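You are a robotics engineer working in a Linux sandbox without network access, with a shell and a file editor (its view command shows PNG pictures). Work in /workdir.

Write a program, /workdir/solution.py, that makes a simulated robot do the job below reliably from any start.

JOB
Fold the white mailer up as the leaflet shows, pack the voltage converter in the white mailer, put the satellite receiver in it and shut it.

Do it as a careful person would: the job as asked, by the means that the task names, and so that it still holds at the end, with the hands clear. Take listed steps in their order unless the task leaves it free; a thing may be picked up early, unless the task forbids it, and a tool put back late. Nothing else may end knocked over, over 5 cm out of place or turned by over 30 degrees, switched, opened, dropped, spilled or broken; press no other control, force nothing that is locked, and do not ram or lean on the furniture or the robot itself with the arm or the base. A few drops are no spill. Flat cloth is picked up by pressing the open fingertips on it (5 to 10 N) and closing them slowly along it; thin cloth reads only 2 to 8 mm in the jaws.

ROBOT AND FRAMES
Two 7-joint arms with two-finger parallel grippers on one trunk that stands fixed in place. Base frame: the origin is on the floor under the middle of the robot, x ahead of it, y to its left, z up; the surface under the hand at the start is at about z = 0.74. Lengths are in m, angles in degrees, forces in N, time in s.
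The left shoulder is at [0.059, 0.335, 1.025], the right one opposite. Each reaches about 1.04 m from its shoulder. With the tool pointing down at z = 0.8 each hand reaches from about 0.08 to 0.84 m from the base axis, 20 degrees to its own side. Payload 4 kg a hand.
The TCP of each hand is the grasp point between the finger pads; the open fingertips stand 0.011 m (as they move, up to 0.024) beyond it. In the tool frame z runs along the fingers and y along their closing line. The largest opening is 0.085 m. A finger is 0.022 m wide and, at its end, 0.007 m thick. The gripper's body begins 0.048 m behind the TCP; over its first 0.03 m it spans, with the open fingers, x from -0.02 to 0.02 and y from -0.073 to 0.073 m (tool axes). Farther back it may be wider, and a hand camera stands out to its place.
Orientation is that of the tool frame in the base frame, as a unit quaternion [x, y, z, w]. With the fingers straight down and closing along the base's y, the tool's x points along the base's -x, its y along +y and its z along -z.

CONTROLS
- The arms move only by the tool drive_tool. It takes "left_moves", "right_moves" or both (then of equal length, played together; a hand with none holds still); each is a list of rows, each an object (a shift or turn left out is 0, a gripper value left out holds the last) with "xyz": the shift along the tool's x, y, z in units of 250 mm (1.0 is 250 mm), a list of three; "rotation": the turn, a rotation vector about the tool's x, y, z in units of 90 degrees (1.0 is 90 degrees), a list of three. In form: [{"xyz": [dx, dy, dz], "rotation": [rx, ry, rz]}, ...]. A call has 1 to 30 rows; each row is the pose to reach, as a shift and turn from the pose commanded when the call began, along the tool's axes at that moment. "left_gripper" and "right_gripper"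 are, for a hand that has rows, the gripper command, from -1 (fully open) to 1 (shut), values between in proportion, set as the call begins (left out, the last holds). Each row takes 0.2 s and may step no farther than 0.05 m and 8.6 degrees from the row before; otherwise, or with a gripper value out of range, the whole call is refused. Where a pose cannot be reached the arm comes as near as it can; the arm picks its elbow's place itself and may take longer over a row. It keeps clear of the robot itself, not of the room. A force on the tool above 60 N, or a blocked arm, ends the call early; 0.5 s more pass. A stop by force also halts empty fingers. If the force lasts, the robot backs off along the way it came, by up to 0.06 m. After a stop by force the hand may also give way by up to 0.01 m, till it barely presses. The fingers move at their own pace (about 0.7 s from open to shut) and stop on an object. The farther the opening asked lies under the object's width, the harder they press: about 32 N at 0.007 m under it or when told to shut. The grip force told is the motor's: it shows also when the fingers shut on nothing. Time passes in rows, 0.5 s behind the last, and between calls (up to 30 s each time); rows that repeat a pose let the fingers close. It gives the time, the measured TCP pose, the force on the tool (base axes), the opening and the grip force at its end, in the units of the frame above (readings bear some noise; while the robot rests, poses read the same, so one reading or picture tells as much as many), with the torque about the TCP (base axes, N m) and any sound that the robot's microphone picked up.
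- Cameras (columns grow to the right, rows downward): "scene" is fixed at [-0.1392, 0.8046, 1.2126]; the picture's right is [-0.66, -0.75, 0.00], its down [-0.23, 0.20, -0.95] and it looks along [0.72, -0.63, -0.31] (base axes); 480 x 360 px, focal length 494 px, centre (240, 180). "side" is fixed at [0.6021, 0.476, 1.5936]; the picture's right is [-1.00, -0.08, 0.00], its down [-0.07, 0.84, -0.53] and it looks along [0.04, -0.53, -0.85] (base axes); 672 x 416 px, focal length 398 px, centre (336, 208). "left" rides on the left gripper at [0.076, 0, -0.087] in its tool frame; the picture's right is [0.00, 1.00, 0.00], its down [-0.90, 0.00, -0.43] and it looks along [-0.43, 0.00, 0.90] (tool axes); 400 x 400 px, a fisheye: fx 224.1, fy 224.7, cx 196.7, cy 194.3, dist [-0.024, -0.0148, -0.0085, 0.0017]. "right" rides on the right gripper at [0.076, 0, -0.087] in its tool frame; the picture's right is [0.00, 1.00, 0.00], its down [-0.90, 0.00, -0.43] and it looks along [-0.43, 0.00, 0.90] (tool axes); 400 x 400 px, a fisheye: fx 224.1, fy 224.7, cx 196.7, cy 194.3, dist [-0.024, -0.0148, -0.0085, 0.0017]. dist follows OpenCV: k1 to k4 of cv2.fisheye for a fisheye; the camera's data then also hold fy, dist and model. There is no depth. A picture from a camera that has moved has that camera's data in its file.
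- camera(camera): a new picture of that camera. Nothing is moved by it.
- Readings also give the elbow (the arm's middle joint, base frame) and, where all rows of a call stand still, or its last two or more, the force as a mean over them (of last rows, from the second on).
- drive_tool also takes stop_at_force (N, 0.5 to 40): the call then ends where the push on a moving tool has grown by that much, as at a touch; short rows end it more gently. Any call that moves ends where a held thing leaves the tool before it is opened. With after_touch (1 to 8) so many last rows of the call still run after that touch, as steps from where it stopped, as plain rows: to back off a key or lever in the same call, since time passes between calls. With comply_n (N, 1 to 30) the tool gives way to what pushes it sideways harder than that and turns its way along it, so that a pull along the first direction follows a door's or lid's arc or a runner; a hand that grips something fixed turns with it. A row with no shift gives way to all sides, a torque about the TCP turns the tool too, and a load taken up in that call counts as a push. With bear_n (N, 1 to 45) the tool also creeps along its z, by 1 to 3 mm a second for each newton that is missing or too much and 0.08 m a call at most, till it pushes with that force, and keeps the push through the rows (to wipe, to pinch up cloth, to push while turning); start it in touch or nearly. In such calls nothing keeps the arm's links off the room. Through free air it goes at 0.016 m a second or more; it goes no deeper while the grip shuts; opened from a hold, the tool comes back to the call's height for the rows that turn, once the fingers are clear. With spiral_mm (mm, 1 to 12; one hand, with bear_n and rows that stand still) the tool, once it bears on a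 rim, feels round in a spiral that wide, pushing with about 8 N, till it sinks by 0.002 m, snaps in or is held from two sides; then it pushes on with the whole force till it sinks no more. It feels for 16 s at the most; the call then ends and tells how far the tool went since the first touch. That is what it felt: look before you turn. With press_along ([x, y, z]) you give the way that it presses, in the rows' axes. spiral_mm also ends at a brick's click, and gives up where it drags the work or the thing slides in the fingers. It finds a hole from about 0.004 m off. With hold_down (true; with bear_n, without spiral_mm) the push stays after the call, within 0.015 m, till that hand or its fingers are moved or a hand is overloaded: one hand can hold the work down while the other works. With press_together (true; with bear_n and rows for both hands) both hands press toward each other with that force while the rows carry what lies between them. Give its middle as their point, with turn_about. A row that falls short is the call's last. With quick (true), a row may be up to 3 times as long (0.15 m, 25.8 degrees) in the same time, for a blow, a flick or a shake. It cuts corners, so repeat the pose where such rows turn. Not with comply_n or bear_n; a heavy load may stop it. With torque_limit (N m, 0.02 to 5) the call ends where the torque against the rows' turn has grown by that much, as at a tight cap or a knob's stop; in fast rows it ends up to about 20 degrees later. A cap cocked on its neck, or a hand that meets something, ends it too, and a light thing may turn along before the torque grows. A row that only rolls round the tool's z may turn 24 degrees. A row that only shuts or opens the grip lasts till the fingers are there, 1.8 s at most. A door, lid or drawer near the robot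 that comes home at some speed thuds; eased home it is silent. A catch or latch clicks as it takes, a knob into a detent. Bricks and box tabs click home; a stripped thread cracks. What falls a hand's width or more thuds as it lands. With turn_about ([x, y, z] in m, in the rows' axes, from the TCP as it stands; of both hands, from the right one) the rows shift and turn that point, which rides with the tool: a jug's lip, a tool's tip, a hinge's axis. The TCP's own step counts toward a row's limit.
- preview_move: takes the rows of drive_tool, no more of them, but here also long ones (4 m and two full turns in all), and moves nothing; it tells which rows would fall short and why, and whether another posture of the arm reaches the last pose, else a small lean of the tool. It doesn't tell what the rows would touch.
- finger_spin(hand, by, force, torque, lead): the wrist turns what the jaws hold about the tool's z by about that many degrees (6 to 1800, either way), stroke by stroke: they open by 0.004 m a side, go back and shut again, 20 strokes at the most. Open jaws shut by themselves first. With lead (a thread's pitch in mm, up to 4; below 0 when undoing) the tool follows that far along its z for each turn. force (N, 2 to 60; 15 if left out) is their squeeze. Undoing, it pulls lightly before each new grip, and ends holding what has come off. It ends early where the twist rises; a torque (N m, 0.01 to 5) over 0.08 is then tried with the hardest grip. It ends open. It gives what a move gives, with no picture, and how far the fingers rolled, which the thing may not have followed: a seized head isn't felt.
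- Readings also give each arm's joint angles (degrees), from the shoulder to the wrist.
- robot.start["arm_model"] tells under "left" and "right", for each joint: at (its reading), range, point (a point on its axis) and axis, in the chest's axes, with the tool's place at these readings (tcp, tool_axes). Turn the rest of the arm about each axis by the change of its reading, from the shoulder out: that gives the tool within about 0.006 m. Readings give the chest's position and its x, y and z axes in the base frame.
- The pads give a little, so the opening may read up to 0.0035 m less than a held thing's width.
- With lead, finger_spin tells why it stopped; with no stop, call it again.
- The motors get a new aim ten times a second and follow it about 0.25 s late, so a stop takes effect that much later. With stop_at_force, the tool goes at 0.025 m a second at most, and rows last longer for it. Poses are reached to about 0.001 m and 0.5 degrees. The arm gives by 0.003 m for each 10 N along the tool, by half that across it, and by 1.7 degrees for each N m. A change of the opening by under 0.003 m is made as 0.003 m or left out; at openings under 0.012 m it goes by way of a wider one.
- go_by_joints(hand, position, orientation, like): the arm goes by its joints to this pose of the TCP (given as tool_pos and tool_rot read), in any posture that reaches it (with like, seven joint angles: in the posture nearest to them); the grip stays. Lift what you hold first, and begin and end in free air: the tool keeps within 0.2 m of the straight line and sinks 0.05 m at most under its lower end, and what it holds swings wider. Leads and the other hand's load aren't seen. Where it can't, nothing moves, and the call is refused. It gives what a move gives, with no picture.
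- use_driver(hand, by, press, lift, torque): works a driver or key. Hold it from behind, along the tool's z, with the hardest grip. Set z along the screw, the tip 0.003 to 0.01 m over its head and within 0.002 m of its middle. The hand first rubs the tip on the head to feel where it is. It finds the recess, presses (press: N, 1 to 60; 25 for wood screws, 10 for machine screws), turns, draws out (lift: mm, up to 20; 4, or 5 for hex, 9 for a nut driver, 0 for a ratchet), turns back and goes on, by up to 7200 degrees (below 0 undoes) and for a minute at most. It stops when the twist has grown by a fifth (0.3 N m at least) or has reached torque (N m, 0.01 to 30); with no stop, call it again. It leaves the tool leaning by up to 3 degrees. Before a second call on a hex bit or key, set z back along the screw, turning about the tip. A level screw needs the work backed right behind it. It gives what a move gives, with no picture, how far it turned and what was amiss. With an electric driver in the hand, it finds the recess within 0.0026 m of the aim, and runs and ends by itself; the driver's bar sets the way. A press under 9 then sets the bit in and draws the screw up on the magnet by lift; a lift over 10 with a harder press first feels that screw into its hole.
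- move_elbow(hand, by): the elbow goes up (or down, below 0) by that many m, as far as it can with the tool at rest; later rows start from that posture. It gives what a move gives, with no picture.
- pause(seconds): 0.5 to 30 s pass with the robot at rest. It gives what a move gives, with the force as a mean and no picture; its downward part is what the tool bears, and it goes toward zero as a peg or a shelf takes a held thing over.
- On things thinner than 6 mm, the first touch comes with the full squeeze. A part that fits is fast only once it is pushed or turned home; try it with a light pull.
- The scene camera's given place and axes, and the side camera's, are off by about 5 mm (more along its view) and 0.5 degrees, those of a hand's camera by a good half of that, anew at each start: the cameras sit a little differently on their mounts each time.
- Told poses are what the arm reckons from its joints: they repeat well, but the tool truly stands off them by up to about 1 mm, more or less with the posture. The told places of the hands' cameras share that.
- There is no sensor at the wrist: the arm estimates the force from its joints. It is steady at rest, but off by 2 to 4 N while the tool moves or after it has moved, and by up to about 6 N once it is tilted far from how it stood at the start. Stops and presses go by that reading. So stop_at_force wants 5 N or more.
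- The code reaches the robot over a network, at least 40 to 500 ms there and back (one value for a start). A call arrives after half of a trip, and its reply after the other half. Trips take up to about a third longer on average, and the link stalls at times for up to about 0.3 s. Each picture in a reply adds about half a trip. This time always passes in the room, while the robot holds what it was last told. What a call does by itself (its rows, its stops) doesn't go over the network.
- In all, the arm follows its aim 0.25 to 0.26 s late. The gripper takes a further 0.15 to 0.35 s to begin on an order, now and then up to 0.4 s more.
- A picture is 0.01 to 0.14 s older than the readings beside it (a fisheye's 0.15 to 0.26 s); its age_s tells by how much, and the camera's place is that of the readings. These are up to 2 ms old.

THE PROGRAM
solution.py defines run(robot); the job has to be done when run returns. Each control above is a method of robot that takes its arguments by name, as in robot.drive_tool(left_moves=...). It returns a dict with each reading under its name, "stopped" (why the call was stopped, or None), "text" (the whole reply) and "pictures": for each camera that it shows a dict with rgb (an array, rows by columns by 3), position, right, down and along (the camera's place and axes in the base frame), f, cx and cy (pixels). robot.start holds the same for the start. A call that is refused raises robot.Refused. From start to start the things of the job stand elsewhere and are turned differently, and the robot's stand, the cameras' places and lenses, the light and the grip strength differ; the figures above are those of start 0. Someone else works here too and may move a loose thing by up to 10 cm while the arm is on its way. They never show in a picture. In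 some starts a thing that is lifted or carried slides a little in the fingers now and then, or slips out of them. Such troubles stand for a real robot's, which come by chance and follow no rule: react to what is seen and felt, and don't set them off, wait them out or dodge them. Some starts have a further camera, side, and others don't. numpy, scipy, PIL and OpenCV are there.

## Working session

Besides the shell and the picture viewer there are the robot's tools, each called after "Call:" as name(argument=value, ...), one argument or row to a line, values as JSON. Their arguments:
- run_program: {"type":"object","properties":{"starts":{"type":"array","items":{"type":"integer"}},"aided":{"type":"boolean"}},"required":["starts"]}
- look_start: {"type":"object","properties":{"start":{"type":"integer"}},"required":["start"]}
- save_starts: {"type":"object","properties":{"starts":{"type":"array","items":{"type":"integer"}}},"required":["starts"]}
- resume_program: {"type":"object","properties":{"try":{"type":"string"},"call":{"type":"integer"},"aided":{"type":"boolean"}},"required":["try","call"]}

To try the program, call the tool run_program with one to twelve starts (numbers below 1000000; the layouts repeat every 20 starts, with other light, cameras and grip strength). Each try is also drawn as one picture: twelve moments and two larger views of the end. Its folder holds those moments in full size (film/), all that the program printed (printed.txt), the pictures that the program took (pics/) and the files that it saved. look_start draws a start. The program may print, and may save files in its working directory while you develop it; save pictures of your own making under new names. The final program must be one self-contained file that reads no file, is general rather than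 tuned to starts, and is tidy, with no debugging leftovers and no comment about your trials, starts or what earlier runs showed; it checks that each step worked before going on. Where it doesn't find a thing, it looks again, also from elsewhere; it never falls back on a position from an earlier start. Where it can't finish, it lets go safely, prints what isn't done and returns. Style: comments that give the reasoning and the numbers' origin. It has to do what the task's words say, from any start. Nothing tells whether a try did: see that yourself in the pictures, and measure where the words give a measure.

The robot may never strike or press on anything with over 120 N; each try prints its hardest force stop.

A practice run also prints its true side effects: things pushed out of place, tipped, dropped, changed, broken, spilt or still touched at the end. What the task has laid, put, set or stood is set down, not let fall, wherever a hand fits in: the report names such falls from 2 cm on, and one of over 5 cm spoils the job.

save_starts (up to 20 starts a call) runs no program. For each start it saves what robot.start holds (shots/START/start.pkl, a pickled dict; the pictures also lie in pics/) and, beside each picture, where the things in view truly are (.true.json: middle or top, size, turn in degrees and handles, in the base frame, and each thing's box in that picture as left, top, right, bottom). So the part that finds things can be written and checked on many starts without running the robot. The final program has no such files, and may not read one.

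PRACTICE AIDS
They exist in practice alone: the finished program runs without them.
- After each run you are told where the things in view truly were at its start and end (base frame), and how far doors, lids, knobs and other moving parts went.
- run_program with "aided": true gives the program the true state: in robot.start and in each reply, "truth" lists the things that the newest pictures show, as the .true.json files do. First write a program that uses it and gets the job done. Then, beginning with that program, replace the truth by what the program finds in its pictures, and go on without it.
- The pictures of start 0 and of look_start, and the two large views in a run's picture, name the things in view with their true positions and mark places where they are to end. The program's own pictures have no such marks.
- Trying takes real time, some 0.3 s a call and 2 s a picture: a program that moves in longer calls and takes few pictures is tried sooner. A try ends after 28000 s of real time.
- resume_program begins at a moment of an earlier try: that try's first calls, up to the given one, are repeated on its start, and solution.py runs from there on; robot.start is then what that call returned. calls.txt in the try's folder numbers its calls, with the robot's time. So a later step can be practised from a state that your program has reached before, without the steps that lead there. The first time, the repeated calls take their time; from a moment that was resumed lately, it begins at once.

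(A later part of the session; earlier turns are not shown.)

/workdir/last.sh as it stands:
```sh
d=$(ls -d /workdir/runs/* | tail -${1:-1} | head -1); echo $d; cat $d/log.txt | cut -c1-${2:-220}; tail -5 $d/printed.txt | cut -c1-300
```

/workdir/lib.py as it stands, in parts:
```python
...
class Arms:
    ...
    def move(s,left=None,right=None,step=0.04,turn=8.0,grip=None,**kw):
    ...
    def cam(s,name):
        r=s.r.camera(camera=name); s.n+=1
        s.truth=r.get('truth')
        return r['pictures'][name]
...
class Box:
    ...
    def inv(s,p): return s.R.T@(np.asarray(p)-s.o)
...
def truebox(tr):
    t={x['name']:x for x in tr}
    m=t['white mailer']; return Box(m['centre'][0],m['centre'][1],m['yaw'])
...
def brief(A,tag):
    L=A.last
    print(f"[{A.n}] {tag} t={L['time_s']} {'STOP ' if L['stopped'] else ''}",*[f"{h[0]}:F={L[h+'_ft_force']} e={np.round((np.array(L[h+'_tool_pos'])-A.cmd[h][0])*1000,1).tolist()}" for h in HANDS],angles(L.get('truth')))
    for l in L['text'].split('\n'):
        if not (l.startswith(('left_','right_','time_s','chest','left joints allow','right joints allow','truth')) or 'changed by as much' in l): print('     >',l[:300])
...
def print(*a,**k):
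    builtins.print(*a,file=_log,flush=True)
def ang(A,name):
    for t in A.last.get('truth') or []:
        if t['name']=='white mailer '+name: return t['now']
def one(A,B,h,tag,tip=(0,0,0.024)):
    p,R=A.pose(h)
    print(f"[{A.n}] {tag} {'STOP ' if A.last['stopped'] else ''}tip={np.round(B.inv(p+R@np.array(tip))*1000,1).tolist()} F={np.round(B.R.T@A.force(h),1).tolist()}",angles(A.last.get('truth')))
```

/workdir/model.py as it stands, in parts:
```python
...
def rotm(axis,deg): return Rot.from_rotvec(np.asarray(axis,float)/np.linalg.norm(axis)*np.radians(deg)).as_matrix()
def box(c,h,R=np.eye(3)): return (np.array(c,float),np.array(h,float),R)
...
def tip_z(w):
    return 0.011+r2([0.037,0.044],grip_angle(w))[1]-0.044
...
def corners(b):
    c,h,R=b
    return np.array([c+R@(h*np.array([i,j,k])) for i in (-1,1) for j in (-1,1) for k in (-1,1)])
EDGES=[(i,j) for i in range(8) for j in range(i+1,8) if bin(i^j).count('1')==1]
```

```bash
cd /workdir; pip list 2>/dev/null | head -30; cat runs/013_start6/solution.py | sed -n '/^def run/,$p'; cat runs/013_start6/log.txt | cut -c1-200
```

```text
def run(robot):
    A=Arms(robot); B=truebox(robot.start['truth'])
    Dn=frame([0,0,-1],[0,-1,0])
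    u=0.04
    H=rot([0,1,0],40)@frame([0,0,-1],[-1,0,0]); ht=(-0.011,0,0.024)
    A.move(left=[B.pose([u,-0.135,0.10],Dn)],right=[B.pose([u+0.01,0.025,0.08],H,ht)],grip={'left':0.085,'right':0}); brief(A,'above')
    A.move(right=[B.pose([u+0.01,0.025,0.006],H,ht)]); brief(A,'down')
    R=A.cmd['right'][1]
    A.move(right=[A.cmd['right']]*10,bear_n=35,hold_down=True,press_along=(R.T@[0,0,-1]).tolist()); brief(A,'hold')
    L=0.0605
    Y=frame([0,0,-1],[-1,0,0]); s=np.sign(Y[1,1]); R=rot([1,0,0],4)@Y; tip=(0,-s*0.0425,0.011)
    ev=-0.1145; push=0.009; z=0.0000
    A.move(left=[B.pose([u,ev-0.01,0.06],R,tip)])
    A.move(left=[B.pose([u,ev-0.01,0.008],R,tip)])
    A.move(left=[B.pose([u,ev-0.003,z],R,tip)],step=0.003)
    A.move(left=[B.pose([u,ev+push,z],R,tip)],step=0.002); one(A,B,'left','push',tip)
    for a in (10,20,30,40,50):
        A.move(left=[B.pose([u,ev+push*np.cos(np.radians(b))+L-L*np.cos(np.radians(b)),z+(L-push*0.5)*np.sin(np.radians(b))],R,tip) for b in np.arange(a-9,a+1,1)]); one(A,B,'left',f'rise {a}',tip)
        if ang(A,'front wall')<a/2: return
    A.move(left=[B.pose([u,ev-0.02,0.035],R,tip)],step=0.01); one(A,B,'left','off',tip)
    A.move(left=[B.pose([u,ev-0.02,0.09],R,tip)]); 
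    u=-0.04;tip=(0.011,0,0.024); Dn=rot([1,0,0],30)@frame([0,0,-1],[0,1,0])
    A.move(left=[B.pose([u,ev-0.03,0.09],Dn,tip)],grip={'left':0}); 
    p,R=A.cmd['right']; A.move(right=[(p+[0,0,0.03],R),B.pose([0.085,0.025,0.03],H,ht),B.pose([0.085,0.025,0.006],H,ht)])
    A.move(right=[A.cmd['right']]*8,bear_n=20,hold_down=True,press_along=(A.cmd['right'][1].T@[0,0,-1]).tolist()); brief(A,'hold')
    b=truebox(A.last['truth']); hv=B.inv(b.p([u,-0.054,0]))[1]
    back=B.pose([u,-0.125,0.0125],Dn,tip)
    def push(a):
        r=0.045; t=np.radians(a)
        if a<60: r=0.0125/np.sin(t) ; return B.pose([u,hv-L*np.cos(t)+(L*np.sin(t)-0.0125)*np.tan(np.radians(30)),0.0125],Dn,tip)
        return B.pose([u,hv-r*np.cos(t)-0.0015*np.sin(t),0.0015+r*np.sin(t)-0.0015*np.cos(t)],Dn,tip)
    A.move(left=[back])
    for amax in (60,90,120,135,150,165):
        seq=[a for a in range(45,amax+1,15)]
        A.move(left=[push(a) for a in seq],step=0.008); one(A,B,'left',f'fold {amax}',tip)
        if ang(A,'front wall')<30: return
        A.move(left=[push(a) for a in seq[::-1]]+[back],step=0.02); one(A,B,'left','back',tip)
        if amax in (90,):
            A.last=robot.pause(seconds=5); A.n+=1; brief(A,'pause')
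            A.last=robot.pause(seconds=15); A.n+=1; brief(A,'pause')
            A.move(left=[push(a) for a in seq],step=0.008); one(A,B,'left',f'fold {amax}',tip)
            A.last=robot.pause(seconds=15); A.n+=1; brief(A,'hold 15 s')
            A.move(left=[push(a) for a in seq[::-1]]+[back],step=0.02); one(A,B,'left','back',tip)
    A.cam('scene')
[1] above t=2.8  l:F=[-1.2, -0.9, 0.2] e=[0.0, -0.3, -0.4] r:F=[0.8, 2.5, 0.7] e=[0.2, -0.2, -0.3] M[0.382, 0.066, 0.741] -80.0 tilt0
[2] down t=3.9  l:F=[-1.2, -1.0, -0.3] e=[0.4, 0.1, -0.1] r:F=[0.2, 1.6, -1.4] e=[-0.4, -0.3, 0.0] M[0.382, 0.066, 0.741] -80.0 tilt0
[3] hold t=6.5  l:F=[-1.2, -1.0, -0.3] e=[0.0, -0.1, 0.0] r:F=[-3.6, -5.4, 35.6] e=[0.0, 0.0, 0.0] M[0.382, 0.066, 0.741] -80.0 tilt0
[7] push tip=[39.6, -113.1, 0.7] F=[-0.3, -11.6, 4.8] M[0.383, 0.066, 0.741] -80.0 tilt0
[8] rise 10 tip=[39.0, -111.5, 8.3] F=[-0.9, -11.3, 0.7] M[0.384, 0.067, 0.741] -80.0 tilt0 FW=7.5
[9] rise 20 tip=[38.8, -109.4, 17.0] F=[-2.5, -10.5, -0.3] M[0.384, 0.067, 0.741] -80.0 tilt0 FW=15.7
[10] rise 30 tip=[39.2, -105.6, 26.6] F=[-1.8, -9.9, -0.3] M[0.384, 0.067, 0.741] -80.0 tilt0 FW=25.4
[11] rise 40 tip=[38.9, -99.8, 36.3] F=[-0.5, -9.4, 3.0] M[0.384, 0.067, 0.741] -80.0 tilt0 FW=36.1
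[12] rise 50 tip=[38.9, -93.4, 43.6] F=[-1.2, -10.1, 4.6] M[0.385, 0.067, 0.741] -80.0 tilt0 FW=45.0
[13] off tip=[39.9, -133.8, 34.4] F=[0.3, 0.2, 0.7] M[0.385, 0.067, 0.741] -80.0 tilt0 FW=18.2
[17] hold t=35.5  l:F=[1.9, -0.3, 1.7] e=[0.0, -0.1, 0.4] r:F=[0.1, 1.1, 19.5] e=[0.0, 0.0, 0.0] M[0.384, 0.067, 0.741] -80.0 tilt0 FW=18.2
[19] fold 60 tip=[-41.1, -110.1, 12.1] F=[-0.0, 0.9, 1.9] M[0.384, 0.067, 0.741] -80.0 tilt0 FW=18.2
```

```bash
cd /workdir; cat > plan.py <<'E'
# offline geometry: panel model, clearances, drawing, IK
import numpy as np, cv2, pickle
from scipy.spatial.transform import Rotation as Rot
import model
from model import rotm, box, corners, EDGES, tip_z
def hand_boxes(w):
    b=model.hand_boxes(w)
    b['wrist']=box([0,0,-0.225],[0.04,0.04,0.08])
    b['cam']=box([0.083,0,-0.100],[0.014,0.015,0.015],rotm([0,1,0],-25.5))
    b['mount']=box([-0.045,0,-0.115],[0.015,0.02,0.02])
    b['vision']=box([0.05,0,-0.16],[0.022,0.047,0.014])
    return b
H=0.0015
def mirror(poly): return [(-a,b) for a,b in poly]
P={}  # name: parent,pivot,axis,poly
P['floor']=(None,None,None,[(-.093,-.054),(.093,-.054),(.093,.054),(-.093,.054)])
P['F']=('floor',(0,-.054),(-1,0,0),[(-.09,-.054),(.09,-.054),(.09,-.1145),(-.09,-.1145)])
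P['B']=('floor',(0,.054),(1,0,0),[(-.09,.054),(.09,.054),(.09,.115),(-.09,.115)])
P['L']=('B',(0,.115),(1,0,0),[(-.082,.115),(.082,.115),(.082,.2195),(-.082,.2195)])
P['T']=('L',(0,.2195),(1,0,0),[(-.077,.2195),(.077,.2195),(.077,.255),(.071,.268),(.058,.274),(-.058,.274),(-.071,.268),(-.077,.255)])
for s,n in ((1,'r'),(-1,'l')):
    m=(lambda p:p) if s>0 else mirror; ax=(0,-s,0)
    P[n+'O']=('floor',(s*.0934,0),ax,m([(.0934,-.054),(.1543,-.054),(.1543,.054),(.0934,.054)]))
    P[n+'T']=(n+'O',(s*.1543,0),ax,m([(.1543,-.052),(.161,-.052),(.161,.052),(.1543,.052)]))
    P[n+'I']=(n+'T',(s*.161,0),ax,m([(.161,-.051),(.219,-.048),(.219,.048),(.161,.051)]))
    for t,e in ((-1,'F'),(1,'B')):
        P[n+e]=(e,(s*.09,0),ax,m([(.09,t*.057),(.139,t*.057),(.139,t*.097),(.115,t*.112),(.09,t*.112)]))
    P[n+'W']=('L',(s*.082,0),ax,m([(.082,.117),(.095,.120),(.11,.130),(.123,.144),(.134,.160),(.134,.194),(.082,.212)]))
def samples(poly,d=0.004):
    poly=np.array(poly); pts=[]
    for a,b in zip(poly,np.roll(poly,-1,0)):
        n=max(1,int(np.linalg.norm(b-a)/0.002)); pts+=[a+(b-a)*k/n for k in range(n)]
    lo,hi=poly.min(0),poly.max(0); c=(poly*1e5).astype(np.int32)
    pts+=[(x,y) for x in np.arange(lo[0],hi[0],d) for y in np.arange(lo[1],hi[1],d) if cv2.pointPolygonTest(c,(x*1e5,y*1e5),False)>0]
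    pts=np.array(pts); return np.c_[pts,np.full(len(pts),H)]
S={n:samples(p[3]) for n,p in P.items()}
def tf(n,ang):
    par,piv,ax,_=P[n]
    if par is None: return np.eye(3),np.zeros(3)
    R0,t0=tf(par,ang); R=rotm(ax,ang.get(n,0)); c=np.array([*piv,H])
    return R0@R,R0@(c-R@c)+t0
def panel_pts(ang):
    out={}
    for n in P:
        R,t=tf(n,ang); out[n]=S[n]@R.T+t
    return out
def sdf(b,pts):
    c,h,R=b; q=np.abs((pts-c)@R)-h
    return np.linalg.norm(np.maximum(q,0),axis=1)+np.minimum(q.max(1),0)
_hp={}
def hand_pts(w):
    k=round(w,4)
    if k not in _hp:
        out={}
        for n,(c,h,R) in hand_boxes(w).items():
            g=[np.linspace(-x,x,max(2,int(2*x/0.006)+1)) for x in h]
            G=np.stack(np.meshgrid(*g),-1).reshape(-1,3); G=G[(np.abs(np.abs(G)-h)<1e-9).any(1)]
            if n in('wrist','base2'):
                r=np.hypot(G[:,0],G[:,1]); G[:,:2]*=np.minimum(1,h[0]/np.maximum(r,1e-9))[:,None]
            out[n]=G@R.T+c
        _hp[k]=out
    return _hp[k]
def hsdf(n,b,q):
    if n in('wrist','base2'):
        c,h,R=b; d=np.c_[np.hypot(q[:,0],q[:,1])-h[0],np.abs(q[:,2]-c[2])-h[2]]
        return np.linalg.norm(np.maximum(d,0),axis=1)+np.minimum(d.max(1),0)
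    return sdf(b,q)
def clear_panels(pose,w,ang,lim=0.012):
    p,R=pose; out=[]; B=hand_boxes(w)
    for pn,pts in panel_pts(ang).items():
        q=(pts-p)@R
        ds={n:hsdf(n,b,q).min()-H for n,b in B.items()}
        pads=min((d,n) for n,d in ds.items() if n.startswith('pad')); rest=min((d,n) for n,d in ds.items() if not n.startswith('pad'))
        for d,n in (pads,rest):
            if d<lim: out.append(f'{pn}:{n}={d*1000:.1f}')
    z=min(((v@R.T+p)[:,2].min(),n) for n,v in hand_pts(w).items() if not n.startswith(('pad','back')))
    if z[0]<lim: out.append(f'table:{z[1]}={z[0]*1000:.1f}')
    return ' '.join(out)
def clear_hands(a,wa,b,wb):
    best=(9,'','')
    Bb=hand_boxes(wb)
    for n,pts in hand_pts(wa).items():
        q=(pts@a[1].T+a[0]-b[0])@b[1]
        for m,bx in Bb.items():
            d=hsdf(m,bx,q).min()
            if d<best[0]: best=(d,n,m)
    return f'{best[0]*1000:.0f}({best[1]},{best[2]})'
def draw(hands,ang,views=((0,0),(90,0),(0,90)),S_=1100,size=(520,440),centre=(0,0.02,0.12)):
    ims=[]
    for az,el in views:
        V=rotm([1,0,0],el)@rotm([0,0,1],-az); im=np.full((size[1],size[0],3),255,np.uint8)
        def px(X):
            Y=(np.asarray(X)-centre)@V.T; return np.c_[size[0]/2+Y[:,0]*S_,size[1]/2-Y[:,2]*S_].round().astype(np.int32)
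        for n in P:
            R,t=tf(n,ang); X=np.c_[np.array(P[n][3]),np.full(len(P[n][3]),H)]@R.T+t
            cv2.polylines(im,[px(X)],True,(0,0,0),1,cv2.LINE_AA)
        for ((p,R),w),col in zip(hands,((200,0,0),(0,0,220))):
            for b in hand_boxes(w).values():
                uv=px(corners(b)@R.T+p)
                for i,j in EDGES: cv2.line(im,tuple(uv[i]),tuple(uv[j]),col,1,cv2.LINE_AA)
        ims.append(im)
    return np.hstack(ims)
def unit(v):
    v=np.asarray(v,float); return v/np.linalg.norm(v)
def frame(z,x):
    z=unit(z); x=np.asarray(x,float); x=unit(x-z*(x@z)); return np.stack([x,np.cross(z,x),z],1)
rot=rotm
def pose(q,R,tip): return np.asarray(q,float)-R@np.asarray(tip,float),R
# ---- arm
class Arm:
    def __init__(s,start,h):
        m=start['arm_model'][h]; s.at=np.array(m['at']); s.rng=np.array(m['range']); s.pt=np.array(m['point'])+start['chest position']
        s.ax=np.array([unit(a) for a in m['axis']]); s.tcp=np.array(m['tcp'])+start['chest position']; s.R=Rot.from_matrix(np.array(m['tool_axes']).T).as_matrix()
    def fk(s,q):
        R=np.eye(3); t=np.zeros(3); pts=[]; axs=[]
        for i in range(7):
            pts.append(R@s.pt[i]+t); axs.append(R@s.ax[i])
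            Q=Rot.from_rotvec(s.ax[i]*np.radians(q[i]-s.at[i])).as_matrix()
            t=R@(s.pt[i]-Q@s.pt[i])+t; R=R@Q
        return R@s.tcp+t,R@s.R,np.array(pts),np.array(axs)
    def ik(s,p,R,q,it=30):
        q=np.array(q,float); mid=s.rng.mean(1); half=(s.rng[:,1]-s.rng[:,0])/2
        for k in range(it):
            p0,R0,pts,axs=s.fk(q)
            e=np.r_[p-p0,0.3*Rot.from_matrix(R@R0.T).as_rotvec()]
            J=np.r_[np.cross(axs,p0-pts).T,0.3*axs.T]
            Ji=J.T@np.linalg.inv(J@J.T+1e-5*np.eye(6))
            g=-0.06*((q-mid)/half)**7
            dq=Ji@e+(np.eye(7)-Ji@J)@g*(k<it-4)
            q=np.clip(q+np.degrees(dq)*min(1,0.3/max(np.abs(dq).max(),1e-9)),s.rng[:,0]+1,s.rng[:,1]-1)
        p0,R0,pts,_=s.fk(q)
        return q,np.linalg.norm(p-p0)+0.3*Rot.from_matrix(R@R0.T).magnitude(),pts
E
cat > t1.py <<'E'
from plan import *
Hd=rot([0,1,0],40)@frame([0,0,-1],[-1,0,0])
hold=pose([0.03,0.025,0.003],Hd,(-0.011,0,0.024))
w=0.03
R=rot([1,0,0],10)@frame([0,0,-1],[-1,0,0]); print(R)
s=np.sign(R[1,1]); tip=(0,-s*w/2,tip_z(w)); print(tip)
for a in (0,30,60,90,120,150,165):
    t=np.radians(a); r=0.0605 if a<=60 else 0.05
    ps=pose([-0.025,-0.054-r*np.cos(t)-H*np.sin(t),H+r*np.sin(t)-H*np.cos(t)],R,tip)
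    print(a,clear_panels(ps,w,{'F':a}),'|',clear_hands(ps,w,hold,0),'|',clear_panels(hold,0,{'F':a}))
cv2.imwrite('v/a.png',draw([(ps,w),(hold,0)],{'F':a}))
E
python3 t1.py
```

```text
[[-1.          0.          0.        ]
 [ 0.          0.98480775  0.17364818]
 [ 0.          0.17364818 -0.98480775]]
(0, np.float64(-0.015), np.float64(0.023723694343722013))
0 F:pad-=-1.2 F:back-=10.1 | 74(base,coup-) | floor:pad+=0.3 floor:back+=11.6
30 F:pad-=-0.5 F:back-=10.6 | 63(coup+,cam) | floor:pad+=0.3 floor:back+=11.6
60 F:pad-=-0.1 F:back-=11.3 | 48(coup+,cam) | floor:pad+=0.3 floor:back+=11.6
90 F:pad-=0.4 F:back-=4.4 | 29(base,cam) | floor:pad+=0.3 floor:back+=11.6
120 F:pad-=0.6 F:back-=9.9 | 15(base,cam) | floor:pad+=0.3 floor:back+=11.6 F:coup-=-0.2 rF:base=8.3
150 F:pad-=0.4 | 8(mount,cam) | floor:pad+=0.3 floor:back+=11.6 F:fol-=2.3
165 floor:pad-=11.6 F:pad-=0.1 | 3(mount,cam) | floor:pad+=0.3 floor:back+=11.6 F:pad-=11.5 F:back-=6.0
```

```bash
cd /workdir; cat > t1.py <<'E'
from plan import *
Hd=rot([0,1,0],35)@frame([0,0,-1],[0,1,0]); print(Hd)
hold=pose([0.045,0.03,0.003],Hd,(0,0.0075*np.sign(Hd[0,1]),0.024))
w=0.03
R=rot([1,0,0],10)@rot([0,1,0],-12)@frame([0,0,-1],[-1,0,0]); print(R)
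s=np.sign(R[1,1]); tip=(0.011,-s*w/2,tip_z(w)); print(tip)
for a in (0,30,60,90,120,150,165):
    t=np.radians(a); r=0.0605 if a<=60 else 0.05
    ps=pose([-0.03,-0.054-r*np.cos(t)-H*np.sin(t),H+r*np.sin(t)-H*np.cos(t)],R,tip)
    print(a,clear_panels(ps,w,{'F':a}),'|',clear_hands(ps,w,hold,0),'|',clear_panels(hold,0,{'F':a}))
cv2.imwrite('v/a.png',draw([(ps,w),(hold,0)],{'F':a}))
E
python3 t1.py
```

```text
[[ 0.          0.81915204 -0.57357644]
 [ 1.          0.          0.        ]
 [ 0.         -0.57357644 -0.81915204]]
[[-0.9781476   0.          0.20791169]
 [ 0.03610349  0.98480775  0.16985355]
 [-0.20475305  0.17364818 -0.96328734]]
(0.011, np.float64(-0.015), np.float64(0.023723694343722013))
0 F:pad-=-1.2 F:back-=10.6 | 95(coup+,coup-) | floor:pad+=0.7 floor:back+=7.0 B:pad+=11.6
30 F:pad-=-0.5 F:back-=11.0 | 90(fol+,base) | floor:pad+=0.7 floor:back+=7.0 B:pad+=11.6
60 F:pad-=-0.1 F:back-=11.8 | 74(fol+,coup-) | floor:pad+=0.7 floor:back+=7.0 B:pad+=11.6
90 F:pad-=0.4 F:back-=4.7 | 57(fol+,coup-) | floor:pad+=0.7 floor:back+=7.0 B:pad+=11.6
120 F:pad-=0.6 F:back-=10.1 | 49(spring+,coup-) | floor:pad+=0.7 floor:back+=7.0 B:pad+=11.6
150 F:pad-=0.4 | 46(pad+,back-) | floor:pad+=0.7 floor:back+=7.0 F:spring+=10.6 B:pad+=11.6
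165 floor:pad-=11.6 F:pad-=0.1 | 43(pad+,pad-) | floor:pad+=0.7 floor:back+=7.0 B:pad+=11.6
```

View /workdir/v/a.png

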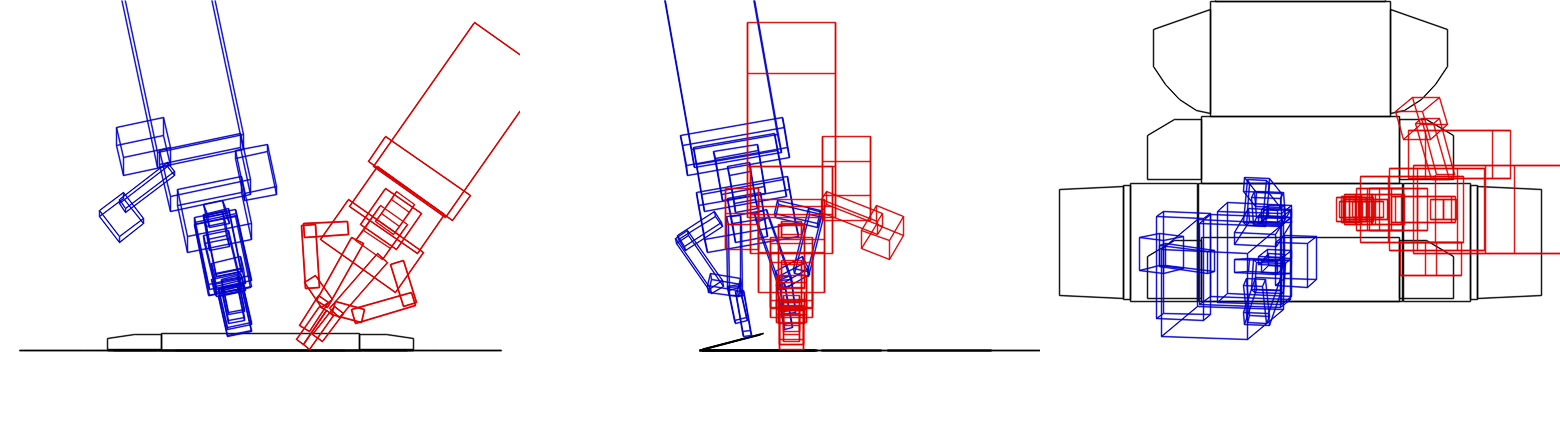

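```bash
cd /workdir; cat >> lib.py <<'E'
def tip_z(w):
    L=np.hypot(0.037,0.044); return 0.011+np.sqrt(L*L-(0.037-(0.0853-w)/2)**2)-0.044
def hold(A,B,h,q,R,tip,n=35,above=0.05):
    q=np.array(q,float)
    A.move(**{h:[B.pose(q+[0,0,above],R,tip),B.pose(q+[0,0,0.003],R,tip)]},grip=None)
    A.move(**{h:[A.cmd[h]]*8},bear_n=n,hold_down=True,press_along=(A.cmd[h][1].T@[0,0,-1]).tolist())
def sind(a): return np.sin(np.radians(a))
def cosd(a): return np.cos(np.radians(a))
E
cat > exp.py <<'E'
def run(robot):
    A=Arms(robot); B=truebox(robot.start['truth'])
    H=rot([0,1,0],35)@frame([0,0,-1],[0,1,0]); ht=(0,0.0075,0.024)
    w=0.03; R=rot([1,0,0],8)@rot([0,1,0],-8)@frame([0,0,-1],[-1,0,0]); tip=(0.011,-w/2,tip_z(w))
    u=-0.038; L=0.0605; ev=-0.1145; push=0.009
    A.move(left=[B.pose([u,ev-0.01,0.15],frame([0,0,-1],[-1,-1,0]),tip),B.pose([u,ev-0.01,0.06],R,tip)],right=[B.pose([0.06,0.03,0.15],frame([0,0,-1],[-1,0,0]),ht),B.pose([0.012,0.03,0.06],H,ht)],grip={'left':w,'right':0}); brief(A,'above')
    hold(A,B,'right',[0.012,0.03,0.003],H,ht); brief(A,'hold')
    A.move(left=[B.pose([u,ev-0.01,0.008],R,tip),B.pose([u,ev-0.006,0.003],R,tip)])
    A.move(left=[B.pose([u,ev-0.003,0.0005],R,tip),B.pose([u,ev+push,0.0005],R,tip)],step=0.002); one(A,B,'left','push',tip)
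    def lift(b): return B.pose([u,ev+push*cosd(b)+L-L*cosd(b),0.0005+(L-push*0.5)*sind(b)],R,tip)
    A.move(left=[lift(b) for b in np.arange(1,21,1)]); one(A,B,'left','rise 20',tip)
    if ang(A,'front wall')<10: return
    A.move(left=[lift(b) for b in np.arange(23,60,3)]); one(A,B,'left','rise 60',tip)
    def arc(a,r=0.05): return B.pose([u,-0.053-r*cosd(a)-0.0015*sind(a),0.0015+r*sind(a)-0.0015*cosd(a)],R,tip)
    A.move(left=[arc(a) for a in (65,70,75,80)]); one(A,B,'left','80',tip)
    for amax in (90,120,140,155,165,175):
        A.move(left=[arc(a) for a in list(range(80,amax,10))+[amax]],step=0.01); one(A,B,'left',f'fold {amax}',tip)
        A.move(left=[arc(a) for a in range(amax,34,-15)]+[arc(35)],step=0.02); one(A,B,'left','back',tip)
        if ang(A,'front wall')<30: return
        A.move(left=[arc(a) for a in range(50,81,10)],step=0.02)
    A.move(left=[arc(a) for a in (60,40)])
    # reverse: the inner finger's tip pushes the wall back
    A.move(left=[B.pose([u,-0.11,0.09],R,tip),B.pose([u,-0.03,0.09],R,tip),B.pose([u,-0.03,0.05],R,tip)]); one(A,B,'left','inside',tip)
    def rev(a,r=0.05): return B.pose([u,-0.053-r*cosd(a)+0.009*sind(a),0.0015+r*sind(a)+0.002*cosd(a)],R,tip)
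    for amin in (60,30,5):
        A.move(left=[rev(a) for a in list(range(100,amin,-10))+[amin]],step=0.01); one(A,B,'left',f'rev {amin}',tip)
        A.move(left=[rev(a) for a in range(amin,111,15)]+[rev(110)],step=0.02); one(A,B,'left','back',tip)
    A.cam('scene')
E
cat lib.py exp.py > solution.py
```

```text
(no output)
```

Call:
run_program(
  starts=[6],
  aided=true,
)

```text
start 6: the program ran to its end; ended at 16 s after 6 calls; force stops 0; side effects: pm box is still touched; picture: runs/016_start6/film.png
truly, at the start (base frame, m): white mailer middle [0.382, 0.066, 0.741], turned -80.0 degrees; voltage converter middle [0.53, -0.381, 0.761], turned -14.0 degrees; white mailer inside top [0.386, 0.067, 0.743], turned -80.0 degrees; satellite receiver middle [0.554, -0.289, 0.761], turned -14.0 degrees; small work board middle [0.542, -0.335, 0.746], turned -14.0 degrees; white mailer front wall middle [0.299, 0.052, 0.741], turned to 0.0 degrees (shut 90.0, open 0.0); white mailer right outer wall middle [0.403, -0.056, 0.741], turned to -0.0 degrees (shut 90.0, open 0.0); white mailer back wall middle [0.465, 0.081, 0.741], turned to -0.0 degrees (shut 90.0, open 0.0); white mailer right front ear middle [0.32, -0.06, 0.741], turned to -0.0 degrees (shut 90.0, open 0.0); white mailer right back ear middle [0.483, -0.032, 0.741], turned to 0.0 degrees (shut 90.0, open 0.0); white mailer right wall top middle [0.409, -0.089, 0.741], turned to 0.0 degrees (shut 90.0, open 0.0); white mailer left outer wall middle [0.36, 0.188, 0.741], turned to -0.0 degrees (shut 90.0, open 0.0); white mailer left front ear middle [0.28, 0.164, 0.741], turned to -0.0 degrees (shut 90.0, open 0.0); white mailer right inner wall middle [0.415, -0.122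, 0.741], turned to 0.0 degrees (shut 90.0, open 0.0); white mailer left back ear middle [0.444, 0.192, 0.741], turned to 0.0 degrees (shut 90.0, open 0.0); white mailer lid middle [0.547, 0.095, 0.741], turned to -0.0 degrees (shut 90.0, open 0.0)
truly, at the end (base frame, m): white mailer middle [0.384, 0.067, 0.741], turned -81.0 degrees; voltage converter middle [0.53, -0.381, 0.761], turned -14.0 degrees; white mailer inside top [0.388, 0.068, 0.743], turned -81.0 degrees; satellite receiver middle [0.554, -0.289, 0.761], turned -14.0 degrees; white mailer front wall middle [0.301, 0.054, 0.742], turned to 0.1 degrees (shut 90.0, open 0.0); white mailer back wall middle [0.468, 0.081, 0.742], turned to 0.0 degrees (shut 90.0, open 0.0); white mailer left front ear middle [0.284, 0.166, 0.742], turned to 0.0 degrees (shut 90.0, open 0.0); white mailer right back ear middle [0.485, -0.031, 0.742], turned to 0.1 degrees (shut 90.0, open 0.0); white mailer right outer wall middle [0.404, -0.055, 0.742], turned to 0.1 degrees (shut 90.0, open 0.0); white mailer lid middle [0.55, 0.094, 0.742], turned to -0.0 degrees (shut 90.0, open 0.0); white mailer left outer wall middle [0.365, 0.19, 0.742], turned to 0.0 degrees (shut 90.0, open 0.0); white mailer right wall top middle [0.41, -0.088, 0.742], turned to 0.0 degrees (shut 90.0, open 0.0); white mailer left back ear middle [0.448, 0.193, 0.742], turned to 0.0 degrees (shut 90.0, open 0.0); white mailer right front ear middle [0.321, -0.058, 0.742], turned to 0.0 degrees (shut 90.0, open 0.0); white mailer right lid wing middle [0.567, -0.009, 0.742], turned to 0.0 degrees (shut 90.0, open 0.0); white mailer left wall top middle [0.359, 0.223, 0.742], turned to -0.0 degrees (shut 90.0, open 0.0)
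truly, parts that move: white mailer front wall turns from 90 (shut) to 0 (open) degrees: 0 at the start, 0 to 0.1 on the way, 0.1 at the end; white mailer right outer wall turns from 90 (shut) to 0 (open) degrees: -0 at the start, -0 to 0.1 on the way, 0.1 at the end; white mailer back wall turns from 90 (shut) to 0 (open) degrees: -0 at the start, -0 to -0 on the way, 0 at the end; white mailer right front ear turns from 90 (shut) to 0 (open) degrees: -0 at the start, -0 to -0 on the way, 0 at the end; white mailer right back ear turns from 90 (shut) to 0 (open) degrees: 0 at the start, 0 to 0.1 on the way, 0.1 at the end; white mailer right wall top turns from 90 (shut) to 0 (open) degrees: 0 at the start, 0 to 0 on the way, 0 at the end; white mailer left outer wall turns from 90 (shut) to 0 (open) degrees: -0 at the start, -0 to -0 on the way, 0 at the end; white mailer left front ear turns from 90 (shut) to 0 (open) degrees: -0 at the start, -0 to -0 on the way, 0 at the end
```

```bash
cd /workdir; ./last.sh
```

```text
/workdir/runs/016_start6
[1] above t=5.0  l:F=[-0.5, 2.0, 1.1] e=[0.4, -0.2, -0.2] r:F=[0.7, 2.9, -1.1] e=[-0.2, 0.3, 0.4] M[0.382, 0.066, 0.741] -80.0 tilt0
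[3] hold t=8.3  l:F=[-0.5, 1.9, 1.0] e=[-0.1, -0.4, 0.0] r:F=[-4.8, -6.2, 34.3] e=[0.0, 0.0, 0.0] M[0.382, 0.066, 0.741] -80.0 tilt0
[5] push tip=[-38.9, -112.2, 0.8] F=[-0.6, -11.0, 8.3] M[0.383, 0.067, 0.741] -80.0 tilt0
[6] rise 20 tip=[-37.9, -102.3, 20.1] F=[0.2, 0.1, 0.9] M[0.384, 0.067, 0.741] -81.0 tilt0
```

```bash
cd /workdir; cat > exp.py <<'E'
def run(robot):
    A=Arms(robot); B=truebox(robot.start['truth'])
    H=rot([0,1,0],35)@frame([0,0,-1],[0,1,0]); ht=(0,0.0075,0.024)
    Y=frame([0,0,-1],[-1,0,0]); u=-0.028; L=0.0605; ev=-0.1145
    A.move(left=[B.pose([u,ev-0.01,0.15],frame([0,0,-1],[-1,-1,0]),(0,-0.0425,0.011)),B.pose([u,ev-0.01,0.06],Y,(0,-0.0425,0.011))],right=[B.pose([0.06,0.03,0.15],frame([0,0,-1],[-1,0,0]),ht),B.pose([0.012,0.03,0.06],H,ht)],grip={'right':0}); brief(A,'above')
    hold(A,B,'right',[0.012,0.03,0.003],H,ht,n=45); brief(A,'hold')
    for w,back,side,z,push in [(.085,4,0,0,.008),(.085,8,0,.0007,.008),(.085,4,8,0,.008),(.085,4,0,.0012,.008),(.085,2.5,0,0,.005),(.085,12,0,.0012,.008),(.05,5,0,0,.008),(.03,8,0,.0005,.008),(.085,4,2,0,.008)]:
        b=truebox(A.last['truth']); e=B.inv(b.p([u,ev,0]))[1]
        R=rot([1,0,0],back)@rot([0,1,0],-side)@Y; tip=(0.011*(side>0),-w/2,tip_z(w)); uu=u-tip[0]
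        A.move(left=[B.pose([uu,e-0.006,0.022],R,tip)]*4+[B.pose([uu,e-0.006,0.008],R,tip),B.pose([uu,e-0.005,0.003],R,tip)]+[B.pose([uu,e+x,z],R,tip) for x in list(np.arange(-0.003,push,0.002))+[push]],grip={'left':w}); one(A,B,'left',f'push {w,back,side,z,push} e={e:.4f} w={A.last["left_grip_width"]}',tip)
        def lift(b): return B.pose([uu,e+push*cosd(b)+L-L*cosd(b),z+(L-push*0.5)*sind(b)],R,tip)
        A.move(left=[lift(b) for b in np.arange(1,13,1)]); one(A,B,'left','   rise',tip)
        A.move(left=[B.pose([uu,e-0.006,0.014],R,tip)],step=0.007)
E
cat lib.py exp.py > solution.py
```

```text
(no output)
```

Call:
run_program(
  starts=[6],
  aided=true,
)

```text
start 6: the program ran to its end; ended at 75 s after 30 calls; force stops 0; side effects: pm box is still touched; picture: runs/017_start6/film.png
truly, at the start (base frame, m): white mailer middle [0.382, 0.066, 0.741], turned -80.0 degrees; voltage converter middle [0.53, -0.381, 0.761], turned -14.0 degrees; white mailer inside top [0.386, 0.067, 0.743], turned -80.0 degrees; satellite receiver middle [0.554, -0.289, 0.761], turned -14.0 degrees; small work board middle [0.542, -0.335, 0.746], turned -14.0 degrees; white mailer front wall middle [0.299, 0.052, 0.741], turned to 0.0 degrees (shut 90.0, open 0.0); white mailer right outer wall middle [0.403, -0.056, 0.741], turned to -0.0 degrees (shut 90.0, open 0.0); white mailer back wall middle [0.465, 0.081, 0.741], turned to -0.0 degrees (shut 90.0, open 0.0); white mailer right front ear middle [0.32, -0.06, 0.741], turned to -0.0 degrees (shut 90.0, open 0.0); white mailer right back ear middle [0.483, -0.032, 0.741], turned to 0.0 degrees (shut 90.0, open 0.0); white mailer right wall top middle [0.409, -0.089, 0.741], turned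 to 0.0 degrees (shut 90.0, open 0.0); white mailer left outer wall middle [0.36, 0.188, 0.741], turned to -0.0 degrees (shut 90.0, open 0.0); white mailer left front ear middle [0.28, 0.164, 0.741], turned to -0.0 degrees (shut 90.0, open 0.0); white mailer right inner wall middle [0.415, -0.122, 0.741], turned to 0.0 degrees (shut 90.0, open 0.0); white mailer left back ear middle [0.444, 0.192, 0.741], turned to 0.0 degrees (shut 90.0, open 0.0); white mailer lid middle [0.547, 0.095, 0.741], turned to -0.0 degrees (shut 90.0, open 0.0)
truly, at the end (base frame, m): white mailer middle [0.385, 0.069, 0.741], turned -81.0 degrees; voltage converter middle [0.53, -0.381, 0.761], turned -14.0 degrees; white mailer inside top [0.389, 0.069, 0.743], turned -81.0 degrees; satellite receiver middle [0.554, -0.289, 0.761], turned -14.0 degrees; white mailer front wall middle [0.302, 0.055, 0.741], turned to -0.0 degrees (shut 90.0, open 0.0); white mailer back wall middle [0.468, 0.082, 0.742], turned to 0.0 degrees (shut 90.0, open 0.0); white mailer left front ear middle [0.285, 0.168, 0.742], turned to 0.0 degrees (shut 90.0, open 0.0); white mailer right back ear middle [0.485, -0.03, 0.742], turned to 0.0 degrees (shut 90.0, open 0.0); white mailer right outer wall middle [0.405, -0.054, 0.742], turned to 0.1 degrees (shut 90.0, open 0.0); white mailer left outer wall middle [0.365, 0.191, 0.742], turned to 0.0 degrees (shut 90.0, open 0.0); white mailer lid middle [0.55, 0.095, 0.742], turned to -0.0 degrees (shut 90.0, open 0.0); white mailer right front ear middle [0.321, -0.057, 0.742], turned to 0.0 degrees (shut 90.0, open 0.0); white mailer right wall top middle [0.41, -0.087, 0.742], turned to 0.0 degrees (shut 90.0, open 0.0); white mailer left back ear middle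 [0.449, 0.194, 0.742], turned to 0.0 degrees (shut 90.0, open 0.0); white mailer left wall top middle [0.36, 0.225, 0.742], turned to -0.0 degrees (shut 90.0, open 0.0); white mailer right lid wing middle [0.567, -0.008, 0.742], turned to 0.0 degrees (shut 90.0, open 0.0)
truly, parts that move: white mailer front wall turns from 90 (shut) to 0 (open) degrees: 0 at the start, 0 to 10.9 on the way, -0 at the end; white mailer right outer wall turns from 90 (shut) to 0 (open) degrees: -0 at the start, -0 to 0.1 on the way, 0.1 at the end; white mailer back wall turns from 90 (shut) to 0 (open) degrees: -0 at the start, -0 to -0 on the way, 0 at the end; white mailer right front ear turns from 90 (shut) to 0 (open) degrees: -0 at the start, -0 to -0 on the way, 0 at the end; white mailer right back ear turns from 90 (shut) to 0 (open) degrees: 0 at the start, 0 to 0 on the way, 0 at the end; white mailer right wall top turns from 90 (shut) to 0 (open) degrees: 0 at the start, 0 to 0 on the way, 0 at the end; white mailer left outer wall turns from 90 (shut) to 0 (open) degrees: -0 at the start, -0 to -0 on the way, 0 at the end; white mailer left front ear turns from 90 (shut) to 0 (open) degrees: -0 at the start, -0 to -0 on the way, 0 at the end
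```

```bash
cd /workdir; ./last.sh
```

```text
/workdir/runs/017_start6
[1] above t=5.1  l:F=[-0.2, 1.6, 1.7] e=[0.2, -0.0, 0.0] r:F=[1.1, 2.5, -1.0] e=[-0.2, -0.3, -0.1] M[0.382, 0.066, 0.741] -80.0 tilt0
[3] hold t=8.4  l:F=[-0.1, 1.8, 1.6] e=[-0.3, -0.0, 0.3] r:F=[-6.0, -7.8, 45.9] e=[0.0, 0.0, 0.0] M[0.382, 0.066, 0.741] -80.0 tilt0
[4] push (0.085, 4, 0, 0, 0.008) e=-0.1145 w=0.0856 tip=[-28.5, -112.9, 0.3] F=[-1.5, -11.7, 2.8] M[0.383, 0.067, 0.741] -80.0 tilt0
[5]    rise tip=[-29.2, -111.3, 10.8] F=[-1.3, -9.8, 0.0] M[0.383, 0.067, 0.741] -80.0 tilt0 FW=9.8
[7] push (0.085, 8, 0, 0.0007, 0.008) e=-0.1133 w=0.0856 tip=[-27.8, -108.2, 3.2] F=[-0.4, -4.8, 8.3] M[0.383, 0.067, 0.741] -80.0 tilt0
[8]    rise tip=[-27.9, -103.9, 12.4] F=[-0.7, 0.1, 0.9] M[0.383, 0.067, 0.741] -80.0 tilt0
[10] push (0.085, 4, 8, 0, 0.008) e=-0.1133 w=0.0856 tip=[-39.4, -112.3, 0.3] F=[-0.6, -10.5, 5.0] M[0.383, 0.067, 0.741] -80.0 tilt0
[11]    rise tip=[-40.2, -110.3, 10.8] F=[-1.0, -10.8, 0.7] M[0.384, 0.068, 0.741] -81.0 tilt0 FW=9.9
[13] push (0.085, 4, 0, 0.0012, 0.008) e=-0.1117 w=0.0856 tip=[-27.5, -105.9, 2.5] F=[-1.0, -3.1, 6.2] M[0.384, 0.068, 0.741] -81.0 tilt0
[14]    rise tip=[-27.8, -102.7, 12.6] F=[-1.4, 0.9, 1.9] M[0.384, 0.068, 0.741] -81.0 tilt0
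[16] push (0.085, 2.5, 0, 0, 0.005) e=-0.1117 w=0.0853 tip=[-27.8, -111.6, 0.5] F=[0.5, -8.7, 1.4] M[0.384, 0.068, 0.741] -81.0 tilt0
[17]    rise tip=[-28.0, -109.9, 11.7] F=[1.6, -8.4, -1.0] M[0.384, 0.068, 0.741] -81.0 tilt0 FW=10.9
[19] push (0.085, 12, 0, 0.0012, 0.008) e=-0.1117 w=0.0856 tip=[-28.6, -110.7, 1.0] F=[-1.1, -9.8, 1.1] M[0.384, 0.068, 0.741] -81.0 tilt0
[20]    rise tip=[-28.6, -109.5, 12.4] F=[-0.6, -9.9, 0.4] M[0.384, 0.068, 0.741] -81.0 tilt0 FW=10.9
[22] push (0.05, 5, 0, 0, 0.008) e=-0.1117 w=0.0519 tip=[-28.2, -110.2, 0.3] F=[-0.3, -10.2, 2.3] M[0.384, 0.068, 0.741] -81.0 tilt0
[23]    rise tip=[-28.5, -109.0, 10.4] F=[0.4, -11.5, -0.9] M[0.385, 0.068, 0.741] -81.0 tilt0 FW=9.7
[25] push (0.03, 8, 0, 0.0005, 0.008) e=-0.1107 w=0.0319 tip=[-28.0, -109.5, 0.8] F=[-0.5, -12.8, 3.7] M[0.385, 0.069, 0.741] -81.0 tilt0
[26]    rise tip=[-28.1, -108.4, 11.2] F=[-0.8, -10.6, 1.2] M[0.385, 0.069, 0.741] -81.0 tilt0 FW=9.9
[28] push (0.085, 4, 2, 0, 0.008) e=-0.1105 w=0.0856 tip=[-38.4, -105.5, 2.4] F=[-0.5, -5.4, 8.8] M[0.385, 0.069, 0.741] -81.0 tilt0
[29]    rise tip=[-39.1, -101.8, 11.8] F=[-0.6, -0.5, 1.0] M[0.385, 0.069, 0.741] -81.0 tilt0
```

```bash
cd /workdir; cat > exp.py <<'E'
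def run(robot):
    A=Arms(robot); B=truebox(robot.start['truth'])
    H=rot([0,1,0],35)@frame([0,0,-1],[0,1,0]); ht=(0,0.0075,0.024)
    Y=frame([0,0,-1],[-1,0,0]); u=-0.028; L=0.0605; ev=-0.1145
    A.move(left=[B.pose([u,ev-0.01,0.15],frame([0,0,-1],[-1,-1,0]),(0,-0.0425,0.011)),B.pose([u,ev-0.01,0.06],Y,(0,-0.0425,0.011))],right=[B.pose([0.06,0.03,0.15],frame([0,0,-1],[-1,0,0]),ht),B.pose([0.012,0.03,0.06],H,ht)],grip={'right':0}); brief(A,'above')
    hold(A,B,'right',[0.012,0.03,0.003],H,ht,n=45); brief(A,'hold')
    tests=[(.085,3,0,-.0015,.006),(.085,3,8,-.0015,.006),(.085,8,0,-.001,.006),(.085,3,2,-.0015,.009),(.03,7,0,-.001,.006),(.03,7,8,-.001,.006),(.03,7,8,-.001,.008),(.03,7,8,-.001,.008)]
    for k,(w,back,side,z,push) in enumerate(tests):
        b=truebox(A.last['truth']); e=B.inv(b.p([u,ev,0]))[1]
        R=rot([1,0,0],back)@rot([0,1,0],-side)@Y; tip=(0.011*(side>0),-w/2,tip_z(w)); uu=u-tip[0]
        A.move(left=[B.pose([uu,e-0.006,0.022],R,tip)]*4+[B.pose([uu,e-0.006,0.008],R,tip),B.pose([uu,e-0.005,0.003],R,tip),B.pose([uu,e-0.005,z],R,tip),B.pose([uu,e-0.005,z],R,tip)]+[B.pose([uu,e+x,z],R,tip) for x in list(np.arange(-0.003,push,0.002))+[push]],grip={'left':w}); one(A,B,'left',f'push {w,back,side,z,push} e={e:.4f} w={A.last["left_grip_width"]}',tip)
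        def lift(b): return B.pose([uu,e+push*cosd(b)+L-L*cosd(b),(L-push*0.5)*sind(b)],R,tip)
        A.move(left=[lift(b) for b in np.arange(1,13,1)]); one(A,B,'left','   rise',tip)
        if k>=6 and ang(A,'front wall')>5: break
        A.move(left=[B.pose([uu,e-0.006,0.014],R,tip)],step=0.007)
    else: return
    u=uu
    A.move(left=[lift(b) for b in np.arange(14,60,3)]); one(A,B,'left','rise 60',tip)
    hv=e+L
    def arc(a,r=0.05): return B.pose([u,hv-r*cosd(a)-0.0015*sind(a),0.0015+r*sind(a)-0.0015*cosd(a)],R,tip)
    A.move(left=[arc(a) for a in (65,70,75,80)]); one(A,B,'left','80',tip)
    for amax in (90,120,140,155,165,175):
        A.move(left=[arc(a) for a in list(range(80,amax,10))+[amax]],step=0.01); one(A,B,'left',f'fold {amax}',tip)
        A.move(left=[arc(a) for a in range(amax,34,-15)]+[arc(35)],step=0.02); one(A,B,'left','back',tip)
        if ang(A,'front wall')<30: return
        A.move(left=[arc(a) for a in range(50,81,10)],step=0.02)
    A.move(left=[arc(a) for a in (60,40)])
    A.move(left=[B.pose([u,-0.11,0.09],R,tip),B.pose([u,-0.03,0.09],R,tip),B.pose([u,-0.03,0.05],R,tip)]); one(A,B,'left','inside',tip)
    def rev(a,r=0.05): return B.pose([u,hv-r*cosd(a)+0.009*sind(a),0.0015+r*sind(a)+0.002*cosd(a)],R,tip)
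    for amin in (60,30,5):
        A.move(left=[rev(a) for a in list(range(100,amin,-10))+[amin]],step=0.01); one(A,B,'left',f'rev {amin}',tip)
        A.move(left=[rev(a) for a in range(amin,111,15)]+[rev(110)],step=0.02); one(A,B,'left','back',tip)
    A.cam('scene')
E
cat lib.py exp.py > solution.py
```

```text
(no output)
```

Call:
run_program(
  starts=[6],
  aided=true,
)

```text
start 6: the program ran to its end; ended at 117 s after 52 calls; force stops 1, the hardest at 60 N; side effects: pm box is still touched; pm box front is still touched; picture: runs/018_start6/film.png
truly, at the start (base frame, m): white mailer middle [0.382, 0.066, 0.741], turned -80.0 degrees; voltage converter middle [0.53, -0.381, 0.761], turned -14.0 degrees; white mailer inside top [0.386, 0.067, 0.743], turned -80.0 degrees; satellite receiver middle [0.554, -0.289, 0.761], turned -14.0 degrees; small work board middle [0.542, -0.335, 0.746], turned -14.0 degrees; white mailer front wall middle [0.299, 0.052, 0.741], turned to 0.0 degrees (shut 90.0, open 0.0); white mailer right outer wall middle [0.403, -0.056, 0.741], turned to -0.0 degrees (shut 90.0, open 0.0); white mailer back wall middle [0.465, 0.081, 0.741], turned to -0.0 degrees (shut 90.0, open 0.0); white mailer right front ear middle [0.32, -0.06, 0.741], turned to -0.0 degrees (shut 90.0, open 0.0); white mailer right back ear middle [0.483, -0.032, 0.741], turned to 0.0 degrees (shut 90.0, open 0.0); white mailer right wall top middle [0.409, -0.089, 0.741], turned to 0.0 degrees (shut 90.0, open 0.0); white mailer left outer wall middle [0.36, 0.188, 0.741], turned to -0.0 degrees (shut 90.0, open 0.0); white mailer left front ear middle [0.28, 0.164, 0.741], turned to -0.0 degrees (shut 90.0, open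 0.0); white mailer right inner wall middle [0.415, -0.122, 0.741], turned to 0.0 degrees (shut 90.0, open 0.0); white mailer left back ear middle [0.444, 0.192, 0.741], turned to 0.0 degrees (shut 90.0, open 0.0); white mailer lid middle [0.547, 0.095, 0.741], turned to -0.0 degrees (shut 90.0, open 0.0)
truly, at the end (base frame, m): white mailer middle [0.372, 0.073, 0.742], turned -82.0 degrees; voltage converter middle [0.53, -0.381, 0.761], turned -14.0 degrees; white mailer inside top [0.376, 0.074, 0.743], turned -82.0 degrees; satellite receiver middle [0.554, -0.289, 0.761], turned -14.0 degrees; white mailer back wall middle [0.456, 0.084, 0.741], turned to 0.5 degrees (shut 90.0, open 0.0); white mailer front wall middle [0.337, 0.068, 0.766], turned to 127.6 degrees (shut 90.0, open 0.0); white mailer right back ear middle [0.47, -0.029, 0.742], turned to 0.1 degrees (shut 90.0, open 0.0); white mailer left front ear middle [0.313, 0.177, 0.772], turned to -28.6 degrees (shut 90.0, open 0.0); white mailer right outer wall middle [0.389, -0.05, 0.742], turned to 0.1 degrees (shut 90.0, open 0.0); white mailer right front ear middle [0.342, -0.043, 0.772], turned to -28.6 degrees (shut 90.0, open 0.0); white mailer left outer wall middle [0.356, 0.196, 0.742], turned to 0.0 degrees (shut 90.0, open 0.0); white mailer lid middle [0.538, 0.095, 0.742], turned to 0.0 degrees (shut 90.0, open 0.0); white mailer right wall top middle [0.393, -0.083, 0.742], turned to -0.0 degrees (shut 90.0, open 0.0); white mailer left back ear middle [0.439, 0.197, 0.742], turned to 0.1 degrees (shut 90.0, open 0.0); white mailer right lid wing middle [0.552, -0.008, 0.742], turned to 0.0 degrees (shut 90.0, open 0.0); white mailer left wall top middle [0.351, 0.229, 0.742],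 turned to -0.0 degrees (shut 90.0, open 0.0)
truly, parts that move: white mailer front wall turns from 90 (shut) to 0 (open) degrees: 0 at the start, 0 to 161.6 on the way, 127.6 at the end; white mailer right outer wall turns from 90 (shut) to 0 (open) degrees: -0 at the start, -0 to 0.5 on the way, 0.1 at the end; white mailer back wall turns from 90 (shut) to 0 (open) degrees: -0 at the start, -0 to 0.6 on the way, 0.5 at the end; white mailer right front ear turns from 90 (shut) to 0 (open) degrees: -0 at the start, -78.7 to -0 on the way, -28.6 at the end; white mailer right back ear turns from 90 (shut) to 0 (open) degrees: 0 at the start, 0 to 0.1 on the way, 0.1 at the end; white mailer right wall top turns from 90 (shut) to 0 (open) degrees: 0 at the start, 0 to 0 on the way, -0 at the end; white mailer left outer wall turns from 90 (shut) to 0 (open) degrees: -0 at the start, -0 to 0.4 on the way, 0 at the end; white mailer left front ear turns from 90 (shut) to 0 (open) degrees: -0 at the start, -78.7 to -0 on the way, -28.6 at the end
```

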